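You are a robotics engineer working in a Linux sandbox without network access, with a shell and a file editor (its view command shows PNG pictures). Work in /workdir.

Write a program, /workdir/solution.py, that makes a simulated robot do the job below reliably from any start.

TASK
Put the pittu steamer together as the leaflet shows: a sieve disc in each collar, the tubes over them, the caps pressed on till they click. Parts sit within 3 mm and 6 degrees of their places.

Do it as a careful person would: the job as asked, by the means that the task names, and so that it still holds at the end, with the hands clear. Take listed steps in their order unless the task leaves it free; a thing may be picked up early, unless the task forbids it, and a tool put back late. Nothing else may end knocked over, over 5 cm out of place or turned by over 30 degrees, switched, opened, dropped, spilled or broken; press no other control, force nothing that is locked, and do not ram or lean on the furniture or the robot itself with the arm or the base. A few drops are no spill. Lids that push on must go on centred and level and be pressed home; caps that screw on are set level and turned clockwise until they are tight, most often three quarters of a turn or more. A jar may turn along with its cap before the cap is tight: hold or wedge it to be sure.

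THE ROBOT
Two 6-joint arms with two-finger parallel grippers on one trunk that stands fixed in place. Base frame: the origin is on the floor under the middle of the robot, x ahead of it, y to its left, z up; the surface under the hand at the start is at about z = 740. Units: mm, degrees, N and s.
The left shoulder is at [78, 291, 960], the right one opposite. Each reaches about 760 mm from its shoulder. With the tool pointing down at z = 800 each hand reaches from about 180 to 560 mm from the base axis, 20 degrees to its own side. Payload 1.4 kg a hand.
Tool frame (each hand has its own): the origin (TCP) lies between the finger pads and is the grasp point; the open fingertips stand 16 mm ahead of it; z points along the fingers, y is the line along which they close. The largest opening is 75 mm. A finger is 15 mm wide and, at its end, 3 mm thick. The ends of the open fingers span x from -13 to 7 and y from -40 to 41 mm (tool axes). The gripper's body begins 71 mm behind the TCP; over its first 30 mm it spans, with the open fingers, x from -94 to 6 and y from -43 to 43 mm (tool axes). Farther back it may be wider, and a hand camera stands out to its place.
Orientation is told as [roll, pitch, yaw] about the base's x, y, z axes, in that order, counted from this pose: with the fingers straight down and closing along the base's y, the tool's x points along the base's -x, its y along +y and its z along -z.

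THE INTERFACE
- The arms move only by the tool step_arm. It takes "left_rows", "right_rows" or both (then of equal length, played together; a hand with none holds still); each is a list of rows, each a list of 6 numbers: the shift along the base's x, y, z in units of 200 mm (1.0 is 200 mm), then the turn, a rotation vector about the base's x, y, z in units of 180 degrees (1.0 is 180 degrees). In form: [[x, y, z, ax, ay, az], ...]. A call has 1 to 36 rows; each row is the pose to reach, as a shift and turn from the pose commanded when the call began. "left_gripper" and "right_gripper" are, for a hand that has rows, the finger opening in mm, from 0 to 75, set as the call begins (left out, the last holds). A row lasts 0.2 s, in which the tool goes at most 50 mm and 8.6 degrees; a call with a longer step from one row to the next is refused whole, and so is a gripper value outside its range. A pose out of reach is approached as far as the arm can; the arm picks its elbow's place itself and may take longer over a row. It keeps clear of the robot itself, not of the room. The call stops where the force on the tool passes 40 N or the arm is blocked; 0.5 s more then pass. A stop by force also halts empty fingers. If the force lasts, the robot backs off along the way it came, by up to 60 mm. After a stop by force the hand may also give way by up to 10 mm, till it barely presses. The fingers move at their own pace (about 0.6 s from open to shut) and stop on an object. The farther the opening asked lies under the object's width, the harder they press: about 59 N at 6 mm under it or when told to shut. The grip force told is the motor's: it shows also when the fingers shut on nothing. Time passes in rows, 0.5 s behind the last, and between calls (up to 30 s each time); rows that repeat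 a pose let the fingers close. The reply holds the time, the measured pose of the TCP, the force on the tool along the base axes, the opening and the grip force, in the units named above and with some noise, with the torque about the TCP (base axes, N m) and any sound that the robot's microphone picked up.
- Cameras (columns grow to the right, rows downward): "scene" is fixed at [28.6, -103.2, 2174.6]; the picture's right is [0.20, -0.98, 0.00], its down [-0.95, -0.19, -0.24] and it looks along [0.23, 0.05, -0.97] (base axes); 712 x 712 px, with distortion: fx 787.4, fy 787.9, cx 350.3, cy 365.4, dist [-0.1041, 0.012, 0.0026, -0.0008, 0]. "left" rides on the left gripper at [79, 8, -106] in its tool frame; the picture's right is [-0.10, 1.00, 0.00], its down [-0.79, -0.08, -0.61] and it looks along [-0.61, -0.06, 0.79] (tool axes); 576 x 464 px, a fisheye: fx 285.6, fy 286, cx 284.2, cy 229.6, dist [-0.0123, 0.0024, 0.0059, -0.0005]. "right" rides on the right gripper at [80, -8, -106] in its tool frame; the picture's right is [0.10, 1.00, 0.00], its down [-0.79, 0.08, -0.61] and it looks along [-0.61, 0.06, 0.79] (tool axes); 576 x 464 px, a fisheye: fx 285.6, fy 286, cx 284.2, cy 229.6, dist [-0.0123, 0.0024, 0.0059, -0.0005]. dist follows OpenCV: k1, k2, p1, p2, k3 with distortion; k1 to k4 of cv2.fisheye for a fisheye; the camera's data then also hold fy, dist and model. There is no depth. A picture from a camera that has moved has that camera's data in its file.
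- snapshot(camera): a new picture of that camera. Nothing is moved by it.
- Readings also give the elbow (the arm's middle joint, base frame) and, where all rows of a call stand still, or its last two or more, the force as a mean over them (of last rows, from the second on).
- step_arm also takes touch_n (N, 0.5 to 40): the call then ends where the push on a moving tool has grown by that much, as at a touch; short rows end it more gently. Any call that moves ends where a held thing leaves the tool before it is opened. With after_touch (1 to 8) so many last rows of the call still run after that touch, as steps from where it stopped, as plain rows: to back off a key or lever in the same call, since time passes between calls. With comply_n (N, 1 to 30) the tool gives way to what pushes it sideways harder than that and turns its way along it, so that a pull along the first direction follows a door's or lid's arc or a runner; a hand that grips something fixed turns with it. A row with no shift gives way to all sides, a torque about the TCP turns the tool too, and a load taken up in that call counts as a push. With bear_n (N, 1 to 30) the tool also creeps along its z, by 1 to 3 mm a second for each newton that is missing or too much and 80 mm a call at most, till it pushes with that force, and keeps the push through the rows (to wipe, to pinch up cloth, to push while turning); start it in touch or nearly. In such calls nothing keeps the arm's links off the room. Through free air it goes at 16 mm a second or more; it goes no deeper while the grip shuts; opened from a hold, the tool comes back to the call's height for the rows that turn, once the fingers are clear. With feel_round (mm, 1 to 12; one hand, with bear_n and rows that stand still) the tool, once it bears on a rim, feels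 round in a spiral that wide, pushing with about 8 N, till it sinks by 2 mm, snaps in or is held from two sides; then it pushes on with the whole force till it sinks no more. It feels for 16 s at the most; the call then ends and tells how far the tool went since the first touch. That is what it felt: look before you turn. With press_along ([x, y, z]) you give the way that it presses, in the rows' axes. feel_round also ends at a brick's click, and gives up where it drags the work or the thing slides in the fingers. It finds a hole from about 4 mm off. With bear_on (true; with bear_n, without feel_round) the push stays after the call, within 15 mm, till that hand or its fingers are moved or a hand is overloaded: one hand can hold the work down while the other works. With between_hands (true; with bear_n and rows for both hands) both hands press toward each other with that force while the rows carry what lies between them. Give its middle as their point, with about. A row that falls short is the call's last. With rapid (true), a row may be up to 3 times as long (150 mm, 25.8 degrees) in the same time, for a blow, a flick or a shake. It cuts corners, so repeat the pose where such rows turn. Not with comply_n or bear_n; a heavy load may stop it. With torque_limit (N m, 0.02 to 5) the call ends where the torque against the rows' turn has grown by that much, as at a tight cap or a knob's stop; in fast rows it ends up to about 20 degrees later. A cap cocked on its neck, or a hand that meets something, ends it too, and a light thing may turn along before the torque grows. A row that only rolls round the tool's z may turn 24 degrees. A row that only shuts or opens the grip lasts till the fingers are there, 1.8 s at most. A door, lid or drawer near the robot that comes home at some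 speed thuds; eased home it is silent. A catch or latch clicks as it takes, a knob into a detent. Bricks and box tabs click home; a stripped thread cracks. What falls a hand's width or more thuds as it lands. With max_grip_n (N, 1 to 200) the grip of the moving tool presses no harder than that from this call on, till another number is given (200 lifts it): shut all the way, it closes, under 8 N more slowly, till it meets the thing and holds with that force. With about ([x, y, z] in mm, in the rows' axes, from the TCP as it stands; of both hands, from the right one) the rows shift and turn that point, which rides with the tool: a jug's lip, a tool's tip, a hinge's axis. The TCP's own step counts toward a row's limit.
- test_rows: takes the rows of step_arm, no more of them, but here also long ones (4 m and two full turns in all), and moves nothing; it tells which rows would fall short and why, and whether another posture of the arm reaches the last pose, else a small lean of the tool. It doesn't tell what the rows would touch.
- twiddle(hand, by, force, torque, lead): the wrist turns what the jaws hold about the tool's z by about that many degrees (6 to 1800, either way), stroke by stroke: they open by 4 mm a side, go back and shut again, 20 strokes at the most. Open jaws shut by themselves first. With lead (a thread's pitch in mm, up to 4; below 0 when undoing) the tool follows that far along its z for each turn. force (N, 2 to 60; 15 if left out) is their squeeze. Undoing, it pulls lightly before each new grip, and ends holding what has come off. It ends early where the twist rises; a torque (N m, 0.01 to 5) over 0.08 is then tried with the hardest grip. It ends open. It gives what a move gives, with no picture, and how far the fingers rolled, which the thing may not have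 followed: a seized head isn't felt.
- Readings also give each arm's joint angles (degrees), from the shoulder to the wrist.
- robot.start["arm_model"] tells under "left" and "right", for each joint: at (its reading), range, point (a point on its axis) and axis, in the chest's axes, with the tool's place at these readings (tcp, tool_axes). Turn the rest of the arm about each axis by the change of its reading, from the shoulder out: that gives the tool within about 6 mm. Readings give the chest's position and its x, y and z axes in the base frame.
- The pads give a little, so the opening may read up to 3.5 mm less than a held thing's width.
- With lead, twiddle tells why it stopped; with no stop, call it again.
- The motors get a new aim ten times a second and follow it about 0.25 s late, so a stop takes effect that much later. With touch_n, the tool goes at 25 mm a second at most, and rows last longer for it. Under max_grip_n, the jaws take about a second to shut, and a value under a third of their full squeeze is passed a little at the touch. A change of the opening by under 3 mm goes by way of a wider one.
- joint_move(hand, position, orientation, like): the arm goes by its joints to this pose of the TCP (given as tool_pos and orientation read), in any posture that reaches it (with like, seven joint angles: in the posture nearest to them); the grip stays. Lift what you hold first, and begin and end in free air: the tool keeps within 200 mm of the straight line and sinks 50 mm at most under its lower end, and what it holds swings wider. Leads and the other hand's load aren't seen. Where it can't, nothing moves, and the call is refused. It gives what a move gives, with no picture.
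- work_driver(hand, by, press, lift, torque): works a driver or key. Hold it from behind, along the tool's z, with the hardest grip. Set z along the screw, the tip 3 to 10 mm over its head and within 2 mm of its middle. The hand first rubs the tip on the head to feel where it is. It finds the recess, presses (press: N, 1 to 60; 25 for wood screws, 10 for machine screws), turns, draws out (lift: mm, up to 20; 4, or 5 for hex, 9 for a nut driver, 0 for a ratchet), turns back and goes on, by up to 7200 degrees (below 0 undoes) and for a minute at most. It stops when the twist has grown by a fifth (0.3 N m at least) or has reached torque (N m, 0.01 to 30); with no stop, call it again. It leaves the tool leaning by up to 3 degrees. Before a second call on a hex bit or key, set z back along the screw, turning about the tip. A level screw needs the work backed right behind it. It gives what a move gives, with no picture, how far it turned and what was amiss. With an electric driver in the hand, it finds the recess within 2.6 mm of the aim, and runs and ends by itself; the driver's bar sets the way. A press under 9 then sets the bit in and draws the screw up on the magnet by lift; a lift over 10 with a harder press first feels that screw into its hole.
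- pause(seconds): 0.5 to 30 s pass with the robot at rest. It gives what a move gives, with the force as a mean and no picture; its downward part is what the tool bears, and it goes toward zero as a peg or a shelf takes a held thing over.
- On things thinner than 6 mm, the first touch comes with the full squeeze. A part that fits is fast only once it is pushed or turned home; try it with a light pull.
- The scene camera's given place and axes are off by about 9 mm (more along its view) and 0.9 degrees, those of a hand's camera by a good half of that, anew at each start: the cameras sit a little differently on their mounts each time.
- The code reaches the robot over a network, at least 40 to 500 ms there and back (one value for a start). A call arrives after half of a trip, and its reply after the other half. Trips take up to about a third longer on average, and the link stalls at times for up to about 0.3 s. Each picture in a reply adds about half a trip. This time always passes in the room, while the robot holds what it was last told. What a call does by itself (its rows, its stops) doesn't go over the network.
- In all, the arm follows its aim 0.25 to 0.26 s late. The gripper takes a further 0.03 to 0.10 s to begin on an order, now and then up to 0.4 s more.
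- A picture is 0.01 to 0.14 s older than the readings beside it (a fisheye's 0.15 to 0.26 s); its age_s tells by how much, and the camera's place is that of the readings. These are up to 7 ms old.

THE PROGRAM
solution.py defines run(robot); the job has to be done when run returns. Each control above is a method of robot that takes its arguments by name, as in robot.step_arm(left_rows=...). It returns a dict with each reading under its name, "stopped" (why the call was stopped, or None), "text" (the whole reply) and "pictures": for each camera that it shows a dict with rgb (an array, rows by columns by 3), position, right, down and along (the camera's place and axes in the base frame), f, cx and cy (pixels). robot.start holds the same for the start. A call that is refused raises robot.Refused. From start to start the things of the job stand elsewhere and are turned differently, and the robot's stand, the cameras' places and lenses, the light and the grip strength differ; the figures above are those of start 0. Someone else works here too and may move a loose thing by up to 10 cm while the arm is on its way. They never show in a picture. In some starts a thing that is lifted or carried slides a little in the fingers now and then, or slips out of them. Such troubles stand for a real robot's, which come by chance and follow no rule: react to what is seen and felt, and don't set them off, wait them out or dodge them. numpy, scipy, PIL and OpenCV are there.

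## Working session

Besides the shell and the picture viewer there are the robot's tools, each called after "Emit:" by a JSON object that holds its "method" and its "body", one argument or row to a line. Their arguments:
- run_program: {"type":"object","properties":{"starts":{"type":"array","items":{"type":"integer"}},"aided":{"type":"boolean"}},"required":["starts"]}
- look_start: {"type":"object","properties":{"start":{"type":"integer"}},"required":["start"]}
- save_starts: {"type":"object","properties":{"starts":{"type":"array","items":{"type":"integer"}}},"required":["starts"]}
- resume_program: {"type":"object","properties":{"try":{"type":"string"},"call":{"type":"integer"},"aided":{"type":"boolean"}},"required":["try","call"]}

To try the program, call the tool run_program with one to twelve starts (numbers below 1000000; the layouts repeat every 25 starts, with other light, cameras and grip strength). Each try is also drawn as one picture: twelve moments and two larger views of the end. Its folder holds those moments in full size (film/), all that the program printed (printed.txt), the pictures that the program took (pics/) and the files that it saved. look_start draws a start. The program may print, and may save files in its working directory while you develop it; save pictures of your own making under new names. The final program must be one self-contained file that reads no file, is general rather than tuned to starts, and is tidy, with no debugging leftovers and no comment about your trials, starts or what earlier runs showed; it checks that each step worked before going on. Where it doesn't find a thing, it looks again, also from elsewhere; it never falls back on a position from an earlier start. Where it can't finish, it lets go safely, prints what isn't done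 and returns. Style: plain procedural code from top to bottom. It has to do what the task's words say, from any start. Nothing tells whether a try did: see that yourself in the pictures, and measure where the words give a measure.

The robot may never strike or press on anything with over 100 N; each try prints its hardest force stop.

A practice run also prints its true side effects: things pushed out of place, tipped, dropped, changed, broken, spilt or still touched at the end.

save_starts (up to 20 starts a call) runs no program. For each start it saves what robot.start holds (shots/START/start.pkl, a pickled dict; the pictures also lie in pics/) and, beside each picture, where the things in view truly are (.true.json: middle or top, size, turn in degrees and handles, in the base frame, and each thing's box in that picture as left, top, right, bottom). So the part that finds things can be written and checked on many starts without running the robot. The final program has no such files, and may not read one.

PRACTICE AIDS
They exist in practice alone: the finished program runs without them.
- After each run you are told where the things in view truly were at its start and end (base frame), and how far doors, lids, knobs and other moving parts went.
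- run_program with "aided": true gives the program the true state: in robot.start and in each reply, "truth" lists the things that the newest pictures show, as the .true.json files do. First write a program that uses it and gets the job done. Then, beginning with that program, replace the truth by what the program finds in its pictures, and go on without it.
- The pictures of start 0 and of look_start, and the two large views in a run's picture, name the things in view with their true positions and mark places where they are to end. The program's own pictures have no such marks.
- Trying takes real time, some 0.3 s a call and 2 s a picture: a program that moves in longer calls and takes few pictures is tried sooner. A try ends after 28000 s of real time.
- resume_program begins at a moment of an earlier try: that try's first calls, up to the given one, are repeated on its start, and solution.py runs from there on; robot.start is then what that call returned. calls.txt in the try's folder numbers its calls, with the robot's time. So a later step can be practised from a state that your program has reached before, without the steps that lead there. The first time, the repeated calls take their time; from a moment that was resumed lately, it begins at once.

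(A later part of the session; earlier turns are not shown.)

```bash
cd /workdir && cat src/4_motion.py src/5_planner.py
```

```text
# ---------------------------------------------------------------- moving the soft joints
# A joint moves only once its command leads it by its friction (in degrees). The commands allow for that and
# for the load, and each free move refines the figures.

STIFFNESS = np.array([1.4, 1.4, 1.4, 0.175, 0.175, 0.175])
FRICTION = np.array([0.48, 0.68, 0.62, 1.0, 1.0, 0.85])
FRICTION_PER_LOAD = 0.15
DROOP = np.array([0.0, -0.1, 0.0, 0.0, 0.0, 0.0])
LINK_WEIGHTS = ((1, (0, 0, 140), 12.0), (2, (130, 0, 50), 10.0), (3, (0, 0, -50), 5.0),
                (6, GRIPPER_MIDDLE, GRIPPER_WEIGHT))
ROW_UNITS = np.array([200.0] * 3 + [180.0] * 3)


def motor_pose(hand, joints):
    return links(hand, nominal_base(hand), joints)[-1]


def friction_at(arm, joints):
    frames = links(arm["hand"], nominal_base(arm["hand"]), joints)
    borne = sum(torques(arm["hand"], frames, carry(frames[link], middle), weight) * (np.arange(6) <= link)
                for link, middle, weight in LINK_WEIGHTS)
    return arm["friction"] + FRICTION_PER_LOAD * abs(borne + load_torques(arm, joints)) / STIFFNESS


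def at_ease(arm):
    """The command that leaves every joint in the middle of its friction."""
    return arm["read"] + arm["droop"] - load_torques(arm, arm["read"]) / STIFFNESS


def take_command(job, arm, joints):
    """Sets the command outright, where it is not known any more."""
    pose = motor_pose(arm["hand"], joints)
    angles = Rotation.from_matrix((pose @ DOWN)[:3, :3]).as_euler("xyz", degrees=True)
    arm["command"] = joints
    try:
        note(job, job["robot"].joint_move(hand=arm["hand"], position=pose[:3, 3].tolist(), orientation=angles.tolist(),
                                          like=np.insert(joints, 2, 0.0).tolist()))
    except job["robot"].Refused as refusal:
        log("joint_move refused", refusal)  #dev
        return False
    return True


def send(job, arm, commands, opening=None):
    """Plays joint commands, one a row. Returns why the arm was stopped, or None."""
    hand, rows, last = arm["hand"], [], arm["command"]
    for command in commands:
        step = step_between(motor_pose(hand, last), motor_pose(hand, command))
        count = int(max(norm(step[:3]) / 45, norm(step[3:]) / 7.7)) + 1
        rows += list(np.linspace(last, command, count + 1)[1:])
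        last = command
    for first in range(0, len(rows), 36):
        origin, batch = motor_pose(hand, arm["command"]), rows[first:first + 36]
        order = {hand + "_rows": [(step_between(origin, motor_pose(hand, row)) / ROW_UNITS).tolist() for row in batch]}
        if opening is not None:
            order[hand + "_gripper"] = float(opening)
        reply = note(job, job["robot"].step_arm(**order))
        arm["command"], arm["reply"] = batch[-1], reply
        if reply["stopped"]:
            log("STOPPED", reply["stopped"], reply["text"][:300])  #dev
            take_command(job, arm, at_ease(arm))
            return reply["stopped"]
    return None


def set_jaws(job, arm, opening):
    return send(job, arm, [at_ease(arm)] * 4, opening)


def glide(job, arm, waypoints, speed=40.0, opening=None, free=True):
    """Moves smoothly through true joint angles at up to speed mm a row. Returns why it was stopped, or None."""
    corners = np.vstack([true_joints(arm), waypoints])
    legs = np.abs(np.diff(corners, axis=0))
    lengths = np.r_[0, np.cumsum(np.maximum(norm(legs[:, :3] * (8, 8, 6), axis=1), legs[:, 3:].max(1) * 6) + 1e-6)]
    share = np.linspace(0, 1, int(1.5 * lengths[-1] / speed + np.sqrt(lengths[-1]) / 5) + 3)[1:]
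    reached = lengths[-1] * share**2 * (3 - 2 * share)
    push, last, commands = np.zeros(6), corners[0], []
    for joints in np.array([np.interp(reached, lengths, column) for column in corners.T]).T:
        push, last = np.clip(push + (joints - last) / 0.08, -1, 1), joints
        play = ((1 - abs(push)) * arm["play"] - push) * arm["error"][BACKLASH]
        motors = joints - joint_error(arm, joints - arm["error"][JOINTS]) - play
        lead = push * friction_at(arm, motors)
        commands.append(motors + lead + arm["droop"] - load_torques(arm, motors) / STIFFNESS)
    stopped = send(job, arm, commands + commands[-1:] * 3 + [commands[-1] - lead], opening)
    miss = arm["read"] - motors
    log("  glide", arm["hand"][0], len(commands), "push", push.round(1), "miss", miss, level=2)  #dev
    if free and not stopped:
        if abs(miss).max() > 4:
            take_command(job, arm, at_ease(arm))
            return "held back"
        miss = np.clip(miss, -0.6, 0.6) * (abs(push) == 1)
        arm["droop"] -= 0.15 * miss
        arm["friction"] = np.clip(arm["friction"] - 0.15 * miss * push, 0.5 * FRICTION, 1.7 * FRICTION)
    return stopped


def settle(job, arm, joints, point, within, tries=5):
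    """Corrects the posture till a point that rides with the tool is within so many mm of its aim, seen from above.

    The last millimetres are left to the wrist, whose steps are the finest.
    """
    wanted = tool_pose(arm, joints)
    for attempt in range(tries + 1):
        now = true_joints(arm)
        pose = tool_pose(arm)
        off, swing = carry(wanted, point) - carry(pose, point), norm(step_between(pose, wanted)[3:])
        log("  settle", attempt, off, round(swing, 2), level=2)  #dev
        if norm(off[:2]) < within and abs(off[2]) < 1.5 * within + 0.5 and swing < 1.6:
            return True
        if attempt == tries:
            break
        goal = joints
        if norm(off[:2]) < 3.5 and abs(off[2]) < 1.5 * within + 0.3 and swing < 1.0:
            moves = jacobian(arm["hand"], links(arm["hand"], true_base(arm), now), carry(pose, point))[:2, 3:5]
            goal = now + np.r_[0, 0, 0, np.linalg.solve(moves, off[:2]), 0]
        if glide(job, arm, [np.where(abs(goal - now) > 0.08, goal, now)]):
            break
    return False


# ---------------------------------------------------------------- keeping clear

REST = np.array([-12.0, -22.0, 105.0, 80.0, 90.0, 0.0])
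CLUTTER_HEIGHT = 270.0
TRUNK = ((175.0, 865.0), (130.0, 1000.0))
ROOMY = 30.0
TIGHT = 5.0


def known(job, kind=None):
    return [part for part in job["parts"] if part["pose"] is not None and kind in (None, part["kind"])]


def seated(job, kind=None):
    return [part for part in known(job, kind) if part["done"]]


def loose(job, kind=None):
    return [part for part in known(job, kind) if not part["done"]]


def skin(kind):
    """Points on the outside of a part, in its frame."""
    solids = SHAPES[kind]["solids"]
    floor = disc_grid(solids[0][0] - 5, 25)
    rings = [circle(np.linspace(0, 2 * np.pi, int(radius / 4) + 4, endpoint=False)) * radius + UP * z
             for radius, low, high in solids for z in np.linspace(low, high, int((high - low) / 30) + 2)]
    return np.vstack(rings + [np.c_[floor, np.zeros(len(floor))]])


def on_map(values, points):
    """The values of a map of the table under points."""
    cells = np.clip(np.round((points[..., :2] - AREA_CORNER) / CELL).astype(int), 0, np.array(AREA_CELLS) - 1)
    return values[cells[..., 0], cells[..., 1]]


def gaps_to(part, points):
    local = carry(inv(part_pose(part)), points)
    out, z = np.hypot(local[..., 0], local[..., 1]), local[..., 2]
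    return np.min([np.hypot(np.maximum(out - radius, 0), np.maximum(np.maximum(low - z, z - high), 0))
                   for radius, low, high in SHAPES[part["kind"]]["solids"]], axis=0)


def clearance(job, arm, postures, opening, load=None, skip=()):
    """The least gap between the arm with its load (kind, pose in the tool's frame) and all else, for each posture.

    The parts in skip are meant to be touched by the fingers and the load, and so is the table, by the load.
    """
    centres, radii = body_balls(arm, postures, opening)
    gaps = centres[..., 2] - TABLE - radii + 14 * (radii < 2)
    if load is not None:
        points = carry(links(arm["hand"], true_base(arm), postures)[-1] @ load[1], skin(load[0]))
        centres, radii = np.concatenate([centres, points], 1), np.r_[radii, np.zeros(points.shape[1])]
        gaps = np.c_[gaps, points[..., 2] - TABLE + (ROOMY if skip else 0)]
    for front, top in TRUNK:
        beside = np.hypot(np.maximum(centres[..., 0] - front, 0), np.maximum(centres[..., 2] - top, 0))
        gaps = np.minimum(gaps, np.where(radii < 40, beside - radii + 8, np.inf))
    above = np.maximum(centres[..., 2] - TABLE - CLUTTER_HEIGHT, 0)
    gaps = np.minimum(gaps, np.hypot(on_map(job["room"], centres), above) - radii)
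    for part in known(job):
        if part["arm"] is None:
            gaps = np.minimum(gaps, gaps_to(part, centres) - radii + ROOMY * (radii < 2) * (part in skip))
    for other in job["arms"].values():
        if other is not arm:
            balls, sizes = body_balls(other, true_joints(other)[None], other["opening"])
            for ball, size in zip(balls[0, sizes > 10][::2], sizes[sizes > 10][::2]):
                gaps = np.minimum(gaps, norm(centres - ball, axis=2) - radii - size - 40)
    return gaps.min(1)


def route(job, arm, goal, opening):
    """The postures by which to reach goal with room to spare, or None where there is no way."""
    nodes, load = [true_joints(arm), goal, REST], arm["held"] and (arm["held"]["kind"], arm["held"]["pose"])
    for end in nodes[:2]:
        pose = tool_pose(arm, end)
        inward = -circle(np.radians([bearing_of(arm["hand"], pose[:3, 3])]))[0]
        detours = [joints_for(arm, shift(*(inward * pull + UP * rise)) @ pose)
                   for rise in (0, 50, 110, 170, 230) for pull in (0, 70, 150) if rise or pull]
        nodes += [joints for joints in detours if joints is not None]
    nodes = np.array(nodes)
    lengths = norm((nodes[:, None] - nodes) * (8, 8, 6, 4, 3, 1.5), axis=2)
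    weights, checked = lengths + 60, np.zeros(lengths.shape, bool)
    while True:
        totals, before = dijkstra(weights, indices=0, return_predecessors=True)
        path = [1]
        while path[0]:
            path.insert(0, before[path[0]])
        legs = [(a, b) for a, b in zip(path, path[1:]) if not checked[a, b]]
        if not legs:
            log("  route", len(path) - 1, round(totals[1]), len(nodes), checked.sum() // 2, level=2)  #dev
            return nodes[path[1:]] if totals[1] < 1e6 else None
        for a, b in legs:
            postures = np.linspace(nodes[a], nodes[b], int(lengths[a, b] / 18) + 3)[1:-1]
            gaps = clearance(job, arm, postures, opening, load)
            crowding = np.mean(np.maximum(ROOMY + 10 - gaps, 0) ** 2) / 40
            weights[a, b] = weights[b, a] = 60 + lengths[a, b] * (1 + crowding) + 1e6 * (gaps.min() < 2)
            checked[a, b] = checked[b, a] = True


# ---------------------------------------------------------------- choosing grips and places
# A grip: at is the point of the part that is gripped, ahead how far that lies beyond the TCP, width the part's width
# there, open the opening round it, back how far from it the empty hand waits, leans how the fingers may lean.
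# A step: the part goes on a part of another kind, at one of points, depth deep, best within reach of a shoulder.

STEEP, FLAT = (0, 10, 18, 26, 33, 39, 45, 52), (60, 68, 75, 82)
GRIPS = [
    dict(kind="pot", at=(0, 84, 75), ahead=6, width=4.0, open=40, back=50, leans=STEEP),
    dict(kind="pot", at=(0, -84, 75), ahead=6, width=4.0, open=40, back=50, leans=STEEP),
    dict(kind="lid", at=(0, 52, 23), ahead=9, width=48.5, open=68, back=45, leans=STEEP),
    dict(kind="lid", at=(0, -52, 23), ahead=9, width=48.5, open=68, back=45, leans=STEEP),
    dict(kind="disc", at=(0, 0, 16), ahead=9, width=10.5, open=30, back=45, leans=STEEP),
    dict(kind="tube", at=(0, 0, 76), ahead=0, width=59.0, open=75, back=85, leans=STEEP),
    dict(kind="tube", at=(0, 0, 108), ahead=0, width=53.0, open=75, back=60, leans=FLAT),
    dict(kind="cap", at=(0, 0, 26), ahead=7, width=18.2, open=40, back=40, leans=STEEP),
]
STEPS = {
    "lid": dict(on="pot", points=[UP * 74], depth=8, reach=520),
    "disc": dict(on="lid", points=[centre + UP * 21 for centre in COLLARS], depth=5, reach=505),
    "tube": dict(on="lid", points=[centre + UP * 10 for centre in COLLARS], depth=16, reach=485),
    "cap": dict(on="tube", points=[UP * 114], depth=11, reach=455),
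}
SWINGS = (0, 20, -20, 40, -40, 65, -65)
LIFT = 40.0
AWKWARD = 70.0
NO_PLAN = dict(cost=np.inf)


def tool_at(grip, foot, yaw, lean):
    """The tool pose that holds a part standing at foot."""
    return shift(*foot) @ turn(2, float(yaw)) @ aim(grip["at"], 0.0, float(lean)) @ shift(0, 0, -grip["ahead"])


def stack_of(part):
    """The part and all that it sits on."""
    return [] if part is None else [part] + stack_of(part["seat"] and part["seat"][0])


def seat_place(seat):
    """A seat is a part and a point in its frame, or None and a point on the table."""
    return np.array(seat[1]) if seat[0] is None else carry(seat[0]["pose"], seat[1])


def best_yaw(job, arm, grip, foot, lean, skip, yaws=None):
    """The least cost of holding a part at foot, lifting it there and drawing back, and the yaw that has it."""
    bearing, options = bearing_of(arm["hand"], foot), []
    for yaw in bearing + np.array(SWINGS) if yaws is None else yaws:
        pose, swing = tool_at(grip, foot, yaw, lean), abs((yaw - bearing + 180) % 360 - 180)
        ways = pose, shift(0, 0, LIFT) @ pose, pose @ shift(0, 0, -grip["back"] / 2), pose @ shift(0, 0, -grip["back"])
        postures = [joints_for(arm, way) for way in ways if swing < 70]
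        if postures and all(joints is not None for joints in postures):
            options.append((yaw, swing, postures))
    if not options:
        return np.inf, None
    yaws, swings, postures = map(np.array, zip(*options))
    load = grip["kind"], inv(tool_at(grip, (0, 0, 0), 0, lean))
    laden = clearance(job, arm, postures[:, :2].reshape(-1, 6), grip["open"], load, skip)
    empty = clearance(job, arm, postures[:, 2:].reshape(-1, 6), grip["open"], None, skip)
    gaps = np.minimum(laden, empty).reshape(-1, 2).min(1)
    costs = (0.15 * swings + 0.3 * abs(lean - 20) + np.maximum(62 - postures[..., 2].min(1), 0) ** 2 / 40
             + np.maximum(ROOMY - gaps, 0) ** 2 / 20 + np.where(gaps < TIGHT, np.inf, 0))
    return costs.min(), yaws[costs.argmin()]


def ways_to_grip(job, part):
    """Each way to grip a part, with its cost. The lid is gripped by a collar, across the line to its middle."""
    if part["arm"] is not None:
        return [dict(part["arm"]["plan"], cost=0.0)]
    ways, heading = [], np.degrees(np.arctan2(part["pose"][1, 0], part["pose"][0, 0]))
    for arm in job["arms"].values():
        for grip in (grip for grip in GRIPS if grip["kind"] == part["kind"]):
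            for lean in grip["leans"]:
                yaws = heading - 90 * np.sign(grip["at"][1]) + np.array([0, 120, 240]) if part["kind"] == "lid" else None
                cost, yaw = best_yaw(job, arm, grip, part["pose"][:3, 3], lean, stack_of(part), yaws)
                cost += 15 * part["failed"].count((arm["hand"], lean)) + 5 * len(part["failed"])
                ways.append(dict(cost=cost, part=part, arm=arm, grip=grip, lean=lean, pick_yaw=yaw))
    return sorted(ways, key=lambda way: way["cost"])


def plan_move(job, part, seats):
    """The cheapest way to bring part to one of seats, a list of (seat, its own cost), in one go."""
    best = NO_PLAN
    for way in ways_to_grip(job, part):
        for seat, extra in seats:
            if way["cost"] + extra < best["cost"]:
                strain, yaw = best_yaw(job, way["arm"], way["grip"], seat_place(seat), way["lean"],
                                       [part] + stack_of(seat[0]) + seated(job, "disc"))
                if way["cost"] + extra + strain < best["cost"]:
                    best = dict(way, cost=way["cost"] + extra + strain, strain=strain, seat=seat, place_yaw=yaw)
    return best


def cheapest(plans):
    return min([NO_PLAN, *plans], key=lambda plan: plan["cost"])


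def shoulder_near(part):
    return nominal_base("left" if part_pose(part)[1, 3] > 0 else "right")[:2, 3]


def free_seats(job, kind):
    """The seats that still wait for this kind of part; those farthest from the arm cost least."""
    taken = [seat_place(part["seat"]) for part in seated(job, kind)]
    seats = [(parent, point) for parent in known(job, STEPS[kind]["on"]) for point in STEPS[kind]["points"]
             if all(norm(seat_place((parent, point)) - place) > 10 for place in taken)]
    shoulder = np.mean([shoulder_near(part) for part in loose(job, kind)], axis=0)
    spans = [norm(seat_place(seat)[:2] - shoulder) for seat in seats]
    return [(seat, (max(spans) - span) * (0.6 if kind == "tube" else 0.1)) for seat, span in zip(seats, spans)]


def gap_beside(part, places, radius):
    """The gap on the table between a part and something of this radius at one or many places."""
    return norm(places - part_pose(part)[:2, 3], axis=-1) - SHAPES[part["kind"]]["radius"] - radius


def choose_site(job, pot):
    """Where to build: in easy reach of the arms, with the fewest things to move first."""
    sites = np.vstack([pot["pose"][:2, 3], cell_places()[::2, ::2].reshape(-1, 2)])
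    costs = np.where((on_map(job["floor"], sites) < 115) | (sites[:, 0] < 395), np.inf, 45.0)
    costs[0] = 0
    for part in loose(job):
        if part is not pot:
            beyond = np.maximum(norm(sites - shoulder_near(part), axis=1) - STEPS[part["kind"]]["reach"], 0)
            costs += beyond**2 / (150 if part["kind"] == "lid" else 450)
            costs[1:] += (gap_beside(part, sites[1:], 96) < 12) * (300 if part["kind"] == "lid" else 22)
    return sites[costs.argmin()]


def plan_aside(job, part, site):
    """A move of the part to a spot on the table with room round it, in easy reach and out of the steamer's way."""
    spots, radius, seats = cell_places()[::5, ::5].reshape(-1, 2), SHAPES[part["kind"]]["radius"], []
    room = np.min([on_map(job["floor"], spots) - radius, norm(spots - site, axis=1) - 130 - radius]
                  + [gap_beside(other, spots, radius) for other in known(job) if other["arm"] is None], axis=0)
    for hand in SIDE:
        shoulder = nominal_base(hand)[:2, 3]
        costs = (abs(norm(spots - shoulder, axis=1) - 430) / 10 + np.maximum(60 - room, 0) ** 2 / 60
                 + abs(spots[:, 1] - shoulder[1]) / 60 + np.maximum(norm(site - shoulder) - 450, 0) / 5)
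        costs[room < 15] = np.inf
        for _ in range(6):
            best = costs.argmin()
            seats.append(((None, np.r_[spots[best], TABLE]), costs[best]))
            costs[norm(spots - spots[best], axis=1) < 55] = np.inf
    return plan_move(job, part, seats)


def plan_site(job, pot):
    """The next move toward having the pot in easy reach, if one is needed and can be made."""
    site = choose_site(job, pot)
    if pot["moves"] > 0 or len(pot["failed"]) > 2 or norm(site - pot["pose"][:2, 3]) < 1:
        return NO_PLAN
    in_the_way = [part for part in loose(job) if part is not pot and gap_beside(part, site, 96) < 12]
    if in_the_way:
        return cheapest(plan_aside(job, part, site) for part in in_the_way)
    return plan_move(job, pot, [((None, np.r_[site, TABLE]), 0)])


def plan_next(job, kind):
    """The next move toward seating a part of this kind: bringing things nearer, making room, or the part itself."""
    pot, parts = known(job, "pot")[0], loose(job, kind)
    site = part_pose(pot)[:2, 3]
    for arm in job["arms"].values():
        if arm["held"] is not None:
            again = arm["held"] in parts and (arm["hand"], arm["plan"]["lean"]) not in arm["held"]["failed"]
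            plan = plan_move(job, arm["held"], free_seats(job, kind)) if again else NO_PLAN
            return plan if plan is not NO_PLAN else plan_aside(job, arm["held"], site)
    plan = plan_site(job, pot) if kind == "lid" and parts[0]["seat"] is None else NO_PLAN
    if plan is NO_PLAN:
        plan = cheapest(plan_move(job, part, free_seats(job, kind)) for part in parts)
    if plan is NO_PLAN or plan["strain"] > AWKWARD:
        relay = cheapest(plan_aside(job, part, site) for part in parts if part["moves"] < 2)
        plan = plan if relay is NO_PLAN else relay
    if plan is NO_PLAN:
        plan = cheapest(plan_aside(job, other, site) for other in loose(job) if other is not pot and other["moves"] < 2
                        and any(other is not part and gap_beside(part, other["pose"][:2, 3], 0) < 150 for part in parts))
    return plan
```

```bash
cd /workdir && cat src/6_survey.py src/7_handling.py
```

```text
# ---------------------------------------------------------------- looking

VIEWS = (((340, 230, 1000), -25, 10), ((370, 340, 970), 15, 15), ((470, 200, 980), 0, 30))
SURE = {"lid": 0.5, "pot": 0.5, "cap": 0.6, "disc": 0.55, "tube": 0.42}


def view_pose(hand, view):
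    (x, y, z), yaw, lean = view
    return aim((x, y * SIDE[hand], z), yaw * SIDE[hand], lean)


def snap(job, camera, fingers_too=False):
    picture = job["robot"].snapshot(camera=camera)["pictures"][camera]
    if fingers_too:
        fit_mount(job, prepare(job, camera, picture, True))
    shot = prepare(job, camera, picture)
    shot["rgb"] = picture["rgb"]  #dev
    return shot


def slack_of(part, amount):
    """The covariance of how far a part may have got from its estimate; a held one turns about the grip."""
    turning = 2.0 if part["kind"] == "lid" else 0.0
    if part["arm"] is not None:
        swing = lever(UP * part["arm"]["plan"]["grip"]["ahead"], part["pose"][:3, 3])
        rolling = 2.5 if part["kind"] == "pot" else 0.4
        return swing @ np.diag([1.0, 0.3, 1.0, rolling, 1.2, 0.4]) ** 2 @ swing.T * amount**2
    if part["seat"] is None:
        return np.diag([1.0, 1.0, 0.0, 0.0, 0.0, turning]) ** 2 * amount**2
    if part["done"]:
        return np.diag([0.6, 0.6, 0.2, 0.3, 0.3, turning / 2]) ** 2 * amount**2
    return np.diag([1.0, 1.0, 1.5, 1.5, 1.5, turning]) ** 2 * amount**2


def check_all(job, shot, first=(), amount=1.5):
    """Tracks the parts in the picture, those in first at first and with amount of slack. Returns the total quality.

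    A loose part that is missed more often than seen is given up.
    """
    covered = [part["seat"][0] for part in known(job, "lid") if part["seat"]] + seated(job, "disc")
    total = 0.0
    for part in [*first] + [part for part in known(job) if part not in first]:
        fit = None if part in covered else track(job, shot, part, slack_of(part, amount if part in first else 1.0))
        part["found"] = fit and True
        if fit is not None:
            part["trust"] = min(part["trust"] + 1, 2) if fit else part["trust"] - 1
            total += fit and fit["quality"]
        if part["trust"] < 0 and part["arm"] is None and not part["done"]:
            part["pose"] = None
    shot["pose"] = camera_pose(job, shot["camera"])
    return total


def register(job, shot):
    """Tracks the parts while the camera's place is still in doubt: from several parts in turn, keeping the best."""
    owners = [job, job["scene"], *job["arms"].values(), *job["parts"]]
    before, trials = [dict(owner) for owner in owners], []
    for first in known(job)[:2] + known(job, "cap") + known(job, "disc")[:1] or [None]:
        job["spread"] = job["spread"].copy()
        total = check_all(job, shot, [first] if first else [])
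        trials.append((total, [dict(owner) for owner in owners]))
        for owner, state in zip(owners, before):
            owner.update(state)
    log("  register", [round(t[0], 1) for t in trials])  #dev
    for owner, state in zip(owners, max(trials, key=lambda trial: trial[0])[1]):
        owner.update(state)
    shot["pose"] = camera_pose(job, shot["camera"])


def observe(job, camera, first=(), amount=1.5):
    """Takes a picture and tracks the parts in it."""
    shot = snap(job, camera)
    check_all(job, shot, first, amount)
    report(job, shot, first)  #dev
    return shot


def discover(job, shot):
    """Searches the whole picture for the parts that are missing."""
    for kind in SURE:
        missing = [part for part in job["parts"] if part["kind"] == kind and part["pose"] is None]
        if not missing:
            continue
        scores, counts = score_map(shot, kind, [(other["kind"], part_pose(other)) for other in known(job)])
        for other in known(job):
            apart = SHAPES[other["kind"]]["radius"] + SHAPES[kind]["radius"] - 12
            scores[norm(cell_places() - part_pose(other)[:2, 3], axis=2) < apart] = 0
        peaks = best_cells(scores * (counts > 0.3), len(missing) + 3, 1.6 * SHAPES[kind]["radius"])
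        candidates = [standing([shot], kind, place) for place, score in peaks if score > 0.25]
        for pose, score in sorted(candidates, key=lambda candidate: -candidate[1]):
            if missing and score > SURE[kind]:
                part = missing[0]
                part.update(pose=pose, trust=0, seat=None)
                enter(job, shot, part)
                log("found", shot["camera"], kind, pose[:2, 3], round(score, 2))  #dev
                if track(job, shot, part, slack_of(part, 2.0)):
                    missing.pop(0)
                else:
                    part["pose"] = None


def enter(job, shot, part):
    """Gives a newly found part the doubt of the camera that found it."""
    forget(job, part, slack_of(part, 4.0) + np.eye(6) * 0.05**2)
    middle = carry(part["pose"], UP * SHAPES[part["kind"]]["height"] / 2)
    sight = middle - shot["pose"][:3, 3]
    effect = camera_effect(job, shot["camera"], middle)[:3]
    tie = np.eye(len(job["spread"]))
    tie[part["slot"]:part["slot"] + 2] += effect[:2] - np.outer(sight[:2] / sight[2], effect[2])
    job["spread"] = tie @ job["spread"] @ tie.T


def map_table(job, shots):
    """Maps how far each cell is from other things (room) and from them or the table's edge (floor)."""
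    places = cell_places()
    feet = np.dstack([places, np.full(AREA_CELLS, TABLE)])
    wood, other = np.zeros((2, *AREA_CELLS), bool)
    for shot in shots:
        mask, spots = shot["mask"].copy(), pixels(shot, feet)
        for part in known(job):
            corners = pixels(shot, carry(part_pose(part), skin(part["kind"])))
            cv2.fillConvexPoly(mask, cv2.convexHull(corners.astype(np.int32)), 0)
        sight = shot["pose"][:3, 3] - feet
        shown = sample(cv2.erode(mask, np.ones((9, 9), np.uint8)), spots) > 0.99
        shown &= sight[..., 2] > 0.5 * norm(sight, axis=2)
        wooden = abs(sample(shot["cues"], spots)[..., 2]) < 0.6
        wood |= ndimage.binary_opening(shown & wooden, iterations=2)
        other |= shown & ~wooden
    middle = np.flatnonzero(wood.any(0) & (abs(places[0, :, 1]) < 450))
    across, front = places[0, middle, 1], places[wood.argmax(0)[middle], 0, 0]
    slope = min(np.linspace(-0.5, 0.5, 101), key=lambda k: np.ptp(np.percentile(front - k * across, (10, 60))))
    inside = places[..., 0] - slope * places[..., 1] - np.percentile(front - slope * across, 35)
    clutter = ndimage.binary_opening(other & ~wood & (inside > 20))
    blobs = ndimage.label(clutter)[0]
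    clutter &= np.bincount(blobs.ravel())[blobs] > 40
    job["room"] = ndimage.distance_transform_edt(~clutter) * CELL
    job["floor"] = np.minimum(job["room"], inside)
    job["dbg"] = wood, other, clutter  #dev


def survey(job):
    """Calibrates the cameras, finds the parts and maps the table."""
    for hand, arm in job["arms"].items():
        fit_mount(job, prepare(job, hand, job["robot"].start["pictures"][hand], True))
        take_command(job, arm, REST)
    note(job, job["robot"].pause(seconds=1.0))
    for hand in SIDE:
        snap(job, hand, True)
    shots = [snap(job, "scene")]
    discover(job, shots[0])
    for hand, arm in job["arms"].items():
        for view in VIEWS:
            glide(job, arm, [joints_for(arm, view_pose(hand, view))])
            shots.append(snap(job, hand))
            (register if view is VIEWS[0] else check_all)(job, shots[-1])
            report(job, shots[-1], known(job))  #dev
            discover(job, shots[-1])
        glide(job, arm, [REST])
    shots[0]["pose"] = camera_pose(job, "scene")
    map_table(job, shots)


# ---------------------------------------------------------------- picking and placing

SEARCH = np.vstack([np.zeros((2, 2)), 1.2 * circle(np.radians(144 * np.arange(5)))[:, :2],
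                    2.4 * circle(np.radians(160 * np.arange(9)))[:, :2]])
SHOULDER = np.eye(6)[1]


def travel(job, arm, pose, opening=None):
    """Takes the tool to pose by a clear way. Returns whether it got there."""
    goal = joints_for(arm, pose)
    way = None if goal is None else route(job, arm, goal, max(arm["opening"], opening or 0))
    return way is not None and not glide(job, arm, way, opening=opening)


def slide(job, arm, poses, speed=15.0, free=True):
    """Moves the tool in straight lines through poses, as far as they are in reach. Returns whether all went well."""
    postures = [true_joints(arm)]
    for start, end in zip([tool_pose(arm), *poses], poses):
        step = step_between(start, end)
        shares = np.linspace(0, 1, int(norm(step[:3]) / 12) + 2)[1:]
        postures += [joints_for(arm, nudge(start, step * share)) for share in shares]
    return not glide(job, arm, [joints for joints in postures if joints is not None], speed, free=free)


def take_hold(job, plan):
    """Notes that the part now rides in the fingers, which have drawn it to their middle."""
    arm, part = plan["arm"], plan["part"]
    pose = inv(tool_pose(arm)) @ part["pose"]
    pose[1, 3] = -plan["grip"]["at"][1]
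    part.update(pose=pose, arm=arm, seat=None, done=False)
    arm.update(held=part, plan=plan)
    forget(job, part, slack_of(part, 1.5))


def put_in_seat(job, part, seat):
    """Notes that the part stands upright in seat, and ties its estimate to what it stands on."""
    parent, pose, effect = seat[0], part_pose(part), part_effect(job, part)
    foot = (*pose[:2, 3], TABLE) if parent is None else seat_place(seat)
    if part["arm"] is not None:
        part["arm"]["held"] = None
    part.update(pose=shift(*foot) @ turn(2, np.degrees(np.arctan2(pose[1, 0], pose[0, 0]))), arm=None,
                seat=parent and seat, done=parent is not None, trust=1)
    tie = np.eye(len(job["spread"]))
    if parent is None:
        tie[states(part)] = effect * np.array([[1], [1], [0], [0], [0], [0]])
    else:
        tie[states(part)] = lever(parent["pose"][:3, 3], part["pose"][:3, 3]) @ part_effect(job, parent)
    job["spread"] = tie @ job["spread"] @ tie.T
    job["spread"][states(part), states(part)] += slack_of(part, 1.0 if parent else 2.0) + np.eye(6) * 1e-3


def still_held(job, arm, beside=()):
    """Checks the fingers and a picture for the held part, looking for the parts beside it too."""
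    part = arm["held"]
    if part is None:
        return False
    for amount in (1.0, 4.0):
        if arm["opening"] > arm["plan"]["grip"]["width"] - 6:
            observe(job, arm["hand"], [part, *beside], amount)
            if part["found"] is not False:
                return True
    if arm["opening"] > max(arm["plan"]["grip"]["width"] - 6, 3):
        return True
    log("  LOST from the hand", part["kind"], arm["opening"])  #dev
    part.update(pose=None, arm=None)
    arm["held"] = None
    return False


def pick(job, plan):
    """Grips the part and lifts it. Returns whether it is in the hand."""
    arm, part, grip = plan["arm"], plan["part"], plan["grip"]
    hold = inv(part["pose"]) @ tool_at(grip, part["pose"][:3, 3], plan["pick_yaw"], plan["lean"])
    back = shift(0, 0, -grip["back"])
    if not travel(job, arm, part["pose"] @ hold @ back, grip["open"]):
        return False
    part["trust"] = 0
    shot = observe(job, arm["hand"], [part], 3.0)
    if not part["found"]:
        discover(job, shot)
        return False
    if slide(job, arm, [part["pose"] @ hold @ back, part["pose"] @ hold]):
        observe(job, arm["hand"], [part], 1.0)
        joints = joints_for(arm, part["pose"] @ hold)
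        if part["found"] is not False and joints is not None:
            settle(job, arm, joints, UP * grip["ahead"], 1.3)
            set_jaws(job, arm, 0)
    log("  gripped", arm["opening"], step_between(part["pose"] @ hold, tool_pose(arm)))  #dev
    if abs(arm["opening"] - grip["width"]) > 3.5:
        set_jaws(job, arm, grip["open"])
        slide(job, arm, [tool_pose(arm) @ back])
        return False
    take_hold(job, plan)
    slide(job, arm, [shift(0, 0, LIFT) @ tool_pose(arm)])
    return still_held(job, arm)


def tool_over(arm, place, yaw):
    """The tool pose, facing yaw, that has the held part upright at place."""
    back = inv(arm["held"]["pose"])
    return shift(*place) @ turn(2, yaw - np.degrees(np.arctan2(-back[0, 1], back[1, 1]))) @ back


def height_over(part, seat):
    return part_pose(part)[2, 3] - seat_place(seat)[2]


def landing(arm, joints, goal):
    """Brings the held part to the height of goal by the shoulder alone.

    Returns that posture, the shift that is then left to goal, and the shift that a degree of each joint makes.
    """
    for _ in range(3):
        foot = (tool_pose(arm, joints) @ arm["held"]["pose"])[:3, 3]
        moves = jacobian(arm["hand"], links(arm["hand"], true_base(arm), joints), foot)[:3]
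        joints = joints + SHOULDER * (goal[2] - foot[2]) / moves[2, 1]
    return joints, goal - foot, moves


def line_up(job, arm, goal, yaw):
    """Hovers the held part where the shoulder alone lowers it upright onto goal; the wrist makes the fine steps."""
    part, entry = arm["held"], joints_for(arm, tool_over(arm, goal, yaw))
    if entry is None:
        return False
    hover = landing(arm, entry, goal + UP * 8)[0]
    for attempt in range(14):
        now = true_joints(arm)
        landed, off, moves = landing(arm, now, goal)
        trim = np.zeros(6)
        trim[[1, 3, 4]] = np.linalg.solve(moves[:, [1, 3, 4]], off)
        tilt, trimmed_tilt = (tilt_of(tool_pose(arm, joints) @ part["pose"]) for joints in (landed, landed + trim))
        gap, within = part_pose(part)[2, 3] - goal[2], 0.55 + 0.03 * attempt
        log("  line", attempt, off[:2], "gap", round(gap, 1), "tilt", round(tilt, 2), round(trimmed_tilt, 2), level=2)  #dev
        if 2 < gap < 15 and norm(off[:2]) < within and tilt < 1.2:
            break
        if 3 < gap < 15 and trimmed_tilt < 0.9 + 0.02 * attempt:
            joints = now + trim * (1 - SHOULDER) * (abs(trim) * norm(moves[:2], axis=0) > 0.6 * within)
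        else:
            joints = np.where(abs(hover - now) > (0.08, 0.3, 0.15, 0.1, 0.1, 0.3), hover, now)
        if glide(job, arm, [joints]):
            return False
    return True


def find_seat(job, arm, seat, yaw):
    """Lowers the held part onto the rim of its seat, a little aside each time, till it goes in."""
    part = arm["held"]
    depth = STEPS[part["kind"]]["depth"]
    if not slide(job, arm, [tool_over(arm, seat_place(seat) + UP * (depth + 10), yaw)], 12):
        return False
    for offset in SEARCH:
        if not still_held(job, arm, [seat[0]]) or seat[0]["pose"] is None:
            return False
        goal = seat_place(seat) + (*offset, depth)
        if not line_up(job, arm, goal, yaw):
            return False
        if glide(job, arm, [landing(arm, true_joints(arm), goal - UP * 10)[0]], 4, free=False):
            return False
        log("  tapped", offset, part_pose(part)[:3, 3] - seat_place(seat))  #dev
        if height_over(part, seat) < depth - 2.0:
            return True
        glide(job, arm, [landing(arm, true_joints(arm), goal + UP * 9)[0]], 6, free=False)
    return False


def push(job, arm, force):
    """Bears straight down on the held part with this force (N)."""
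    frames = links(arm["hand"], nominal_base(arm["hand"]), arm["read"])
    middle = carry(frames[-1], UP * arm["plan"]["grip"]["ahead"])
    command = at_ease(arm) + torques(arm["hand"], frames, middle, force) / STIFFNESS
    send(job, arm, [*np.linspace(arm["command"], command, 4)[1:], command, command])


def press_home(job, arm, seat):
    """Lowers the held part all the way and presses on it, on a cap till it clicks. Returns whether it is home."""
    part = arm["held"]
    slide(job, arm, [shift(0, 0, -height_over(part, seat) - 3) @ tool_pose(arm)], 5, free=False)
    needs_click = part["kind"] == "cap" and seat[0] is not None
    for force in (6, 10, 14, 19, 25) if needs_click else (5, 9):
        push(job, arm, force)
        log("  pushed", force, part_pose(part)[:3, 3] - seat_place(seat), job["clicked"])  #dev
        if job["clicked"] if needs_click else height_over(part, seat) < 2.5:
            break
    push(job, arm, 2)
    return job["clicked"] or not needs_click


def sits_right(job, shot, part):
    """Whether the picture shows the part in its seat; where not, its estimate becomes what the picture shows."""
    part["done"] = False
    fit = locate(job, shot, part, slack_of(part, 2.0))
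    if fit:
        off = step_between(part["pose"], fit["pose"])
        log("  sits", off, round(fit["quality"], 2))  #dev
        if norm(off[:2]) > 3 or off[2] > 3.2 or norm(off[3:5]) > (2 if part["kind"] == "lid" else 4.5):
            part["pose"] = fit["pose"]
            job["spread"][states(part), states(part)] += slack_of(part, 0.7)
            return False
    return fit is not False


def place(job, plan):
    """Sets the held part in its seat and lets go. Returns whether it sits there."""
    arm, part, seat, yaw = plan["arm"], plan["part"], plan["seat"], plan["place_yaw"]
    parent, job["clicked"] = seat[0], False
    arrived = travel(job, arm, tool_over(arm, seat_place(seat) + UP * LIFT, yaw))
    if parent is not None and not parent["done"]:
        parent["trust"] = 0
    if not still_held(job, arm, stack_of(parent)[:1]) or not arrived or (parent and parent["pose"] is None):
        return False
    if parent is None:
        slide(job, arm, [tool_over(arm, seat_place(seat) + UP * 8, yaw)], 12)
    if not ((parent is None or find_seat(job, arm, seat, yaw)) and press_home(job, arm, seat)):
        slide(job, arm, [shift(0, 0, LIFT) @ tool_pose(arm)])
        still_held(job, arm)
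        return False
    put_in_seat(job, part, seat)
    set_jaws(job, arm, plan["grip"]["open"])
    slide(job, arm, [tool_pose(arm) @ shift(0, 0, -plan["grip"]["back"])])
    part["moves"] += 1
    if parent is None:
        observe(job, arm["hand"], [part], 3.0)
        return part["found"] is not False
    shot = observe(job, arm["hand"], [parent])
    part["done"] = sits_right(job, shot, part) or job["clicked"] or len(part["failed"]) > 3
    return part["done"]
```

```bash
cd /workdir && cat src/8_main.py dev/devhead.py dev/devtail.py; ls runs
```

```text
# ---------------------------------------------------------------- the job

def park(job):
    for arm in job["arms"].values():
        if abs(true_joints(arm) - REST).max() > 8:
            travel(job, arm, tool_pose(arm, REST))


def missing(job):
    return [part for part in job["parts"] if part["pose"] is None]


def take_stock(job):
    """Clears the view, checks where everything stands, and looks for what is missing, from the hands too."""
    park(job)
    discover(job, observe(job, "scene"))
    for hand, arm in job["arms"].items():
        for view in VIEWS:
            if missing(job) and arm["held"] is None:
                pose = shift(0, 0, 50 * len(seated(job, "tube")[:1])) @ view_pose(hand, view)
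                if clearance(job, arm, joints_for(arm, pose)[None], 75)[0] > ROOMY and travel(job, arm, pose):
                    discover(job, observe(job, hand))
        park(job)


def run(robot):
    job = begin(robot)
    survey(job)
    dump_map(job)  #dev
    for _ in range(40):
        take_stock(job)
        kind = next((part["kind"] for part in job["parts"][1:] if not part["done"]), None)
        if kind is None or not known(job, "pot") or not loose(job, kind):
            break
        plan = plan_next(job, kind)
        log_plan(plan)  #dev
        if plan is NO_PLAN:
            break
        arm, part = plan["arm"], plan["part"]
        if not ((arm["held"] is part or pick(job, plan)) and place(job, plan)):
            log("FAILED", part["kind"])  #dev
            part["failed"].append((arm["hand"], plan["lean"]))
    park(job)
    undone = [part["kind"] for part in job["parts"][1:] if not part["done"]]
    print("Not in place: " + ", ".join(undone) if undone else "The steamer is put together.")

import pickle, time
np.set_printoptions(precision=2, suppress=True, linewidth=220)
cv2.setNumThreads(1)
_LOG = dict(file=None, rec=None)
def log(*a, level=1):
    if level > 3: return
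    if _LOG["file"] is None: _LOG["file"] = open("dev.txt", "w")
    rec = _LOG["rec"]
    print(f"[{len(rec.log) if rec else 0} {rec.last.get('t', 0) if rec else 0:.0f}]", *a, file=_LOG["file"], flush=True)
class Rec:
    def __init__(s, robot): s.r = robot; s.start = robot.start; s.Refused = robot.Refused; s.log = []; s.last = robot.start; s.truth = robot.start.get("truth")
    def __getattr__(s, n):
        def f(**k):
            r = getattr(s.r, n)(**k)
            s.log.append((n, k, {a: (b if a != 'pictures' else {c: {x: y for x, y in p.items() if x != 'rgb'} for c, p in b.items()}) for a, b in r.items()}))
            if 'left_tool_pos' in r: s.last = r
            if n == 'snapshot': s.truth = r.get("truth")
            return r
        return f
_NAMES = {'steamer pot': 'pot', 'three-collar lid': 'lid', 'sieve disc': 'disc', 'steaming tube': 'tube', 'tube cap': 'cap'}
def truth_of(part):
    T = [t for t in (_LOG["rec"].truth or []) if _NAMES.get(t["name"]) == part["kind"]]
    if not T or part["pose"] is None: return None
    m = carry(part_pose(part), UP * SHAPES[part["kind"]]["height"] / 2)
    t = min(T, key=lambda t: norm(m - t["centre"]))
    return t["centre"][:2], t.get("foot_top_z"), t.get("tilt")
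def overlay(job, shot, name=None):
    im = np.clip(shot["rgb"][:, :, ::-1] * (100 / np.median(shot["rgb"])), 0, 255).astype(np.uint8)
    im = cv2.resize(im, None, fx=2, fy=2, interpolation=cv2.INTER_CUBIC)
    shot["pose"] = camera_pose(job, shot["camera"])
    for part in known(job):
        marks = marks_of(shot, part["kind"], part_pose(part), blockers_of(job, part))[0]
        for u in pixels(shot, marks[marks[:, 7] == 0, :3]):
            cv2.circle(im, (int((u[0] * 2 + .5) * 8), int((u[1] * 2 + .5) * 8)), 8, (0, 255, 0) if part["arm"] is None else (0, 0, 255), -1, cv2.LINE_AA, 3)
    if shot["camera"] != "scene": im = im[::-1, ::-1]
    cv2.imwrite(f"o{len(_LOG['rec'].log):03d}.jpg", im, [cv2.IMWRITE_JPEG_QUALITY, 85])
def dump_map(job):
    wood, other, clutter = job["dbg"]
    im = np.dstack([other * 120, wood * 160, clutter * 255]).astype(np.uint8); im[(job["floor"] > 0) & (job["floor"] < 4.1)] = 255
    im = cv2.resize(im, None, fx=2, fy=2, interpolation=cv2.INTER_NEAREST)
    for p in known(job):
        c = (part_pose(p)[:2, 3] - AREA_CORNER) / CELL * 2
        cv2.circle(im, (int(c[1]), int(c[0])), int(SHAPES[p["kind"]]["radius"] / 2), (0, 255, 255), 1)
    cv2.imwrite("map.png", im[::-1, ::-1])
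def err_of(part):
    T = [t for t in (_LOG["rec"].truth or []) if _NAMES.get(t["name"]) == part["kind"]]
    if not T or part["pose"] is None: return ""
    m = carry(part_pose(part), UP * SHAPES[part["kind"]]["height"] / 2)
    t = min(T, key=lambda t: norm(m - t["centre"]))
    return " (%.0f %.0f %.0f t%d)" % (*(m - t["centre"]), t["tilt"])
def report(job, shot, first):
    out = []
    for p in [*first] + [p for p in known(job) if p not in first and p.get("found") is False]:
        if p["pose"] is None: out.append(p["kind"] + " LOST"); continue
        if p.get("found") is None: out.append(p["kind"] + " ?"); continue
        out.append(f"{p['kind']}{'*' if p['arm'] else ''}{'' if p['found'] else ' MISSED'} q{p['quality']:.2f} s{p.get('surprise', 0):.0f}" + (f" t{tilt_of(part_pose(p)):.1f}" if p['arm'] else "") + err_of(p))
    log("  look", shot["camera"][0], " | ".join(out))
    overlay(job, shot)
def log_plan(p):
    if p["cost"] == np.inf: log("PLAN none"); return
    log("PLAN", p["part"]["kind"], part_pose(p["part"])[:2, 3].round(), "->", seat_place(p["seat"]).round(), p["arm"]["hand"], "lean", p["lean"], "yaws", round(p["pick_yaw"]), round(p["place_yaw"]), "cost", round(p["cost"]), round(p["strain"]))

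_run = run
def run(robot):
    rec = _LOG["rec"] = Rec(robot)
    pickle.dump({a: (b if a != 'pictures' else {c: {x: y for x, y in p.items() if x != 'rgb'} for c, p in b.items()}) for a, b in robot.start.items()}, open("start.pkl", "wb"))
    try:
        _run(rec)
    except Exception:
        import traceback; log(traceback.format_exc()); raise
    finally:
        pickle.dump(rec.log, open("log.pkl", "wb")); log("cpu", time.process_time())
003_start28
004_start0
005_start0
005_start1
006_start3
007_start3
008_start12
008_start17
008_start23
008_start3
008_start4
008_start8
009_start0
009_start3
010_start12
010_start13
010_start17
010_start3
011_start17
012_start13
012_start17
012_start5
```

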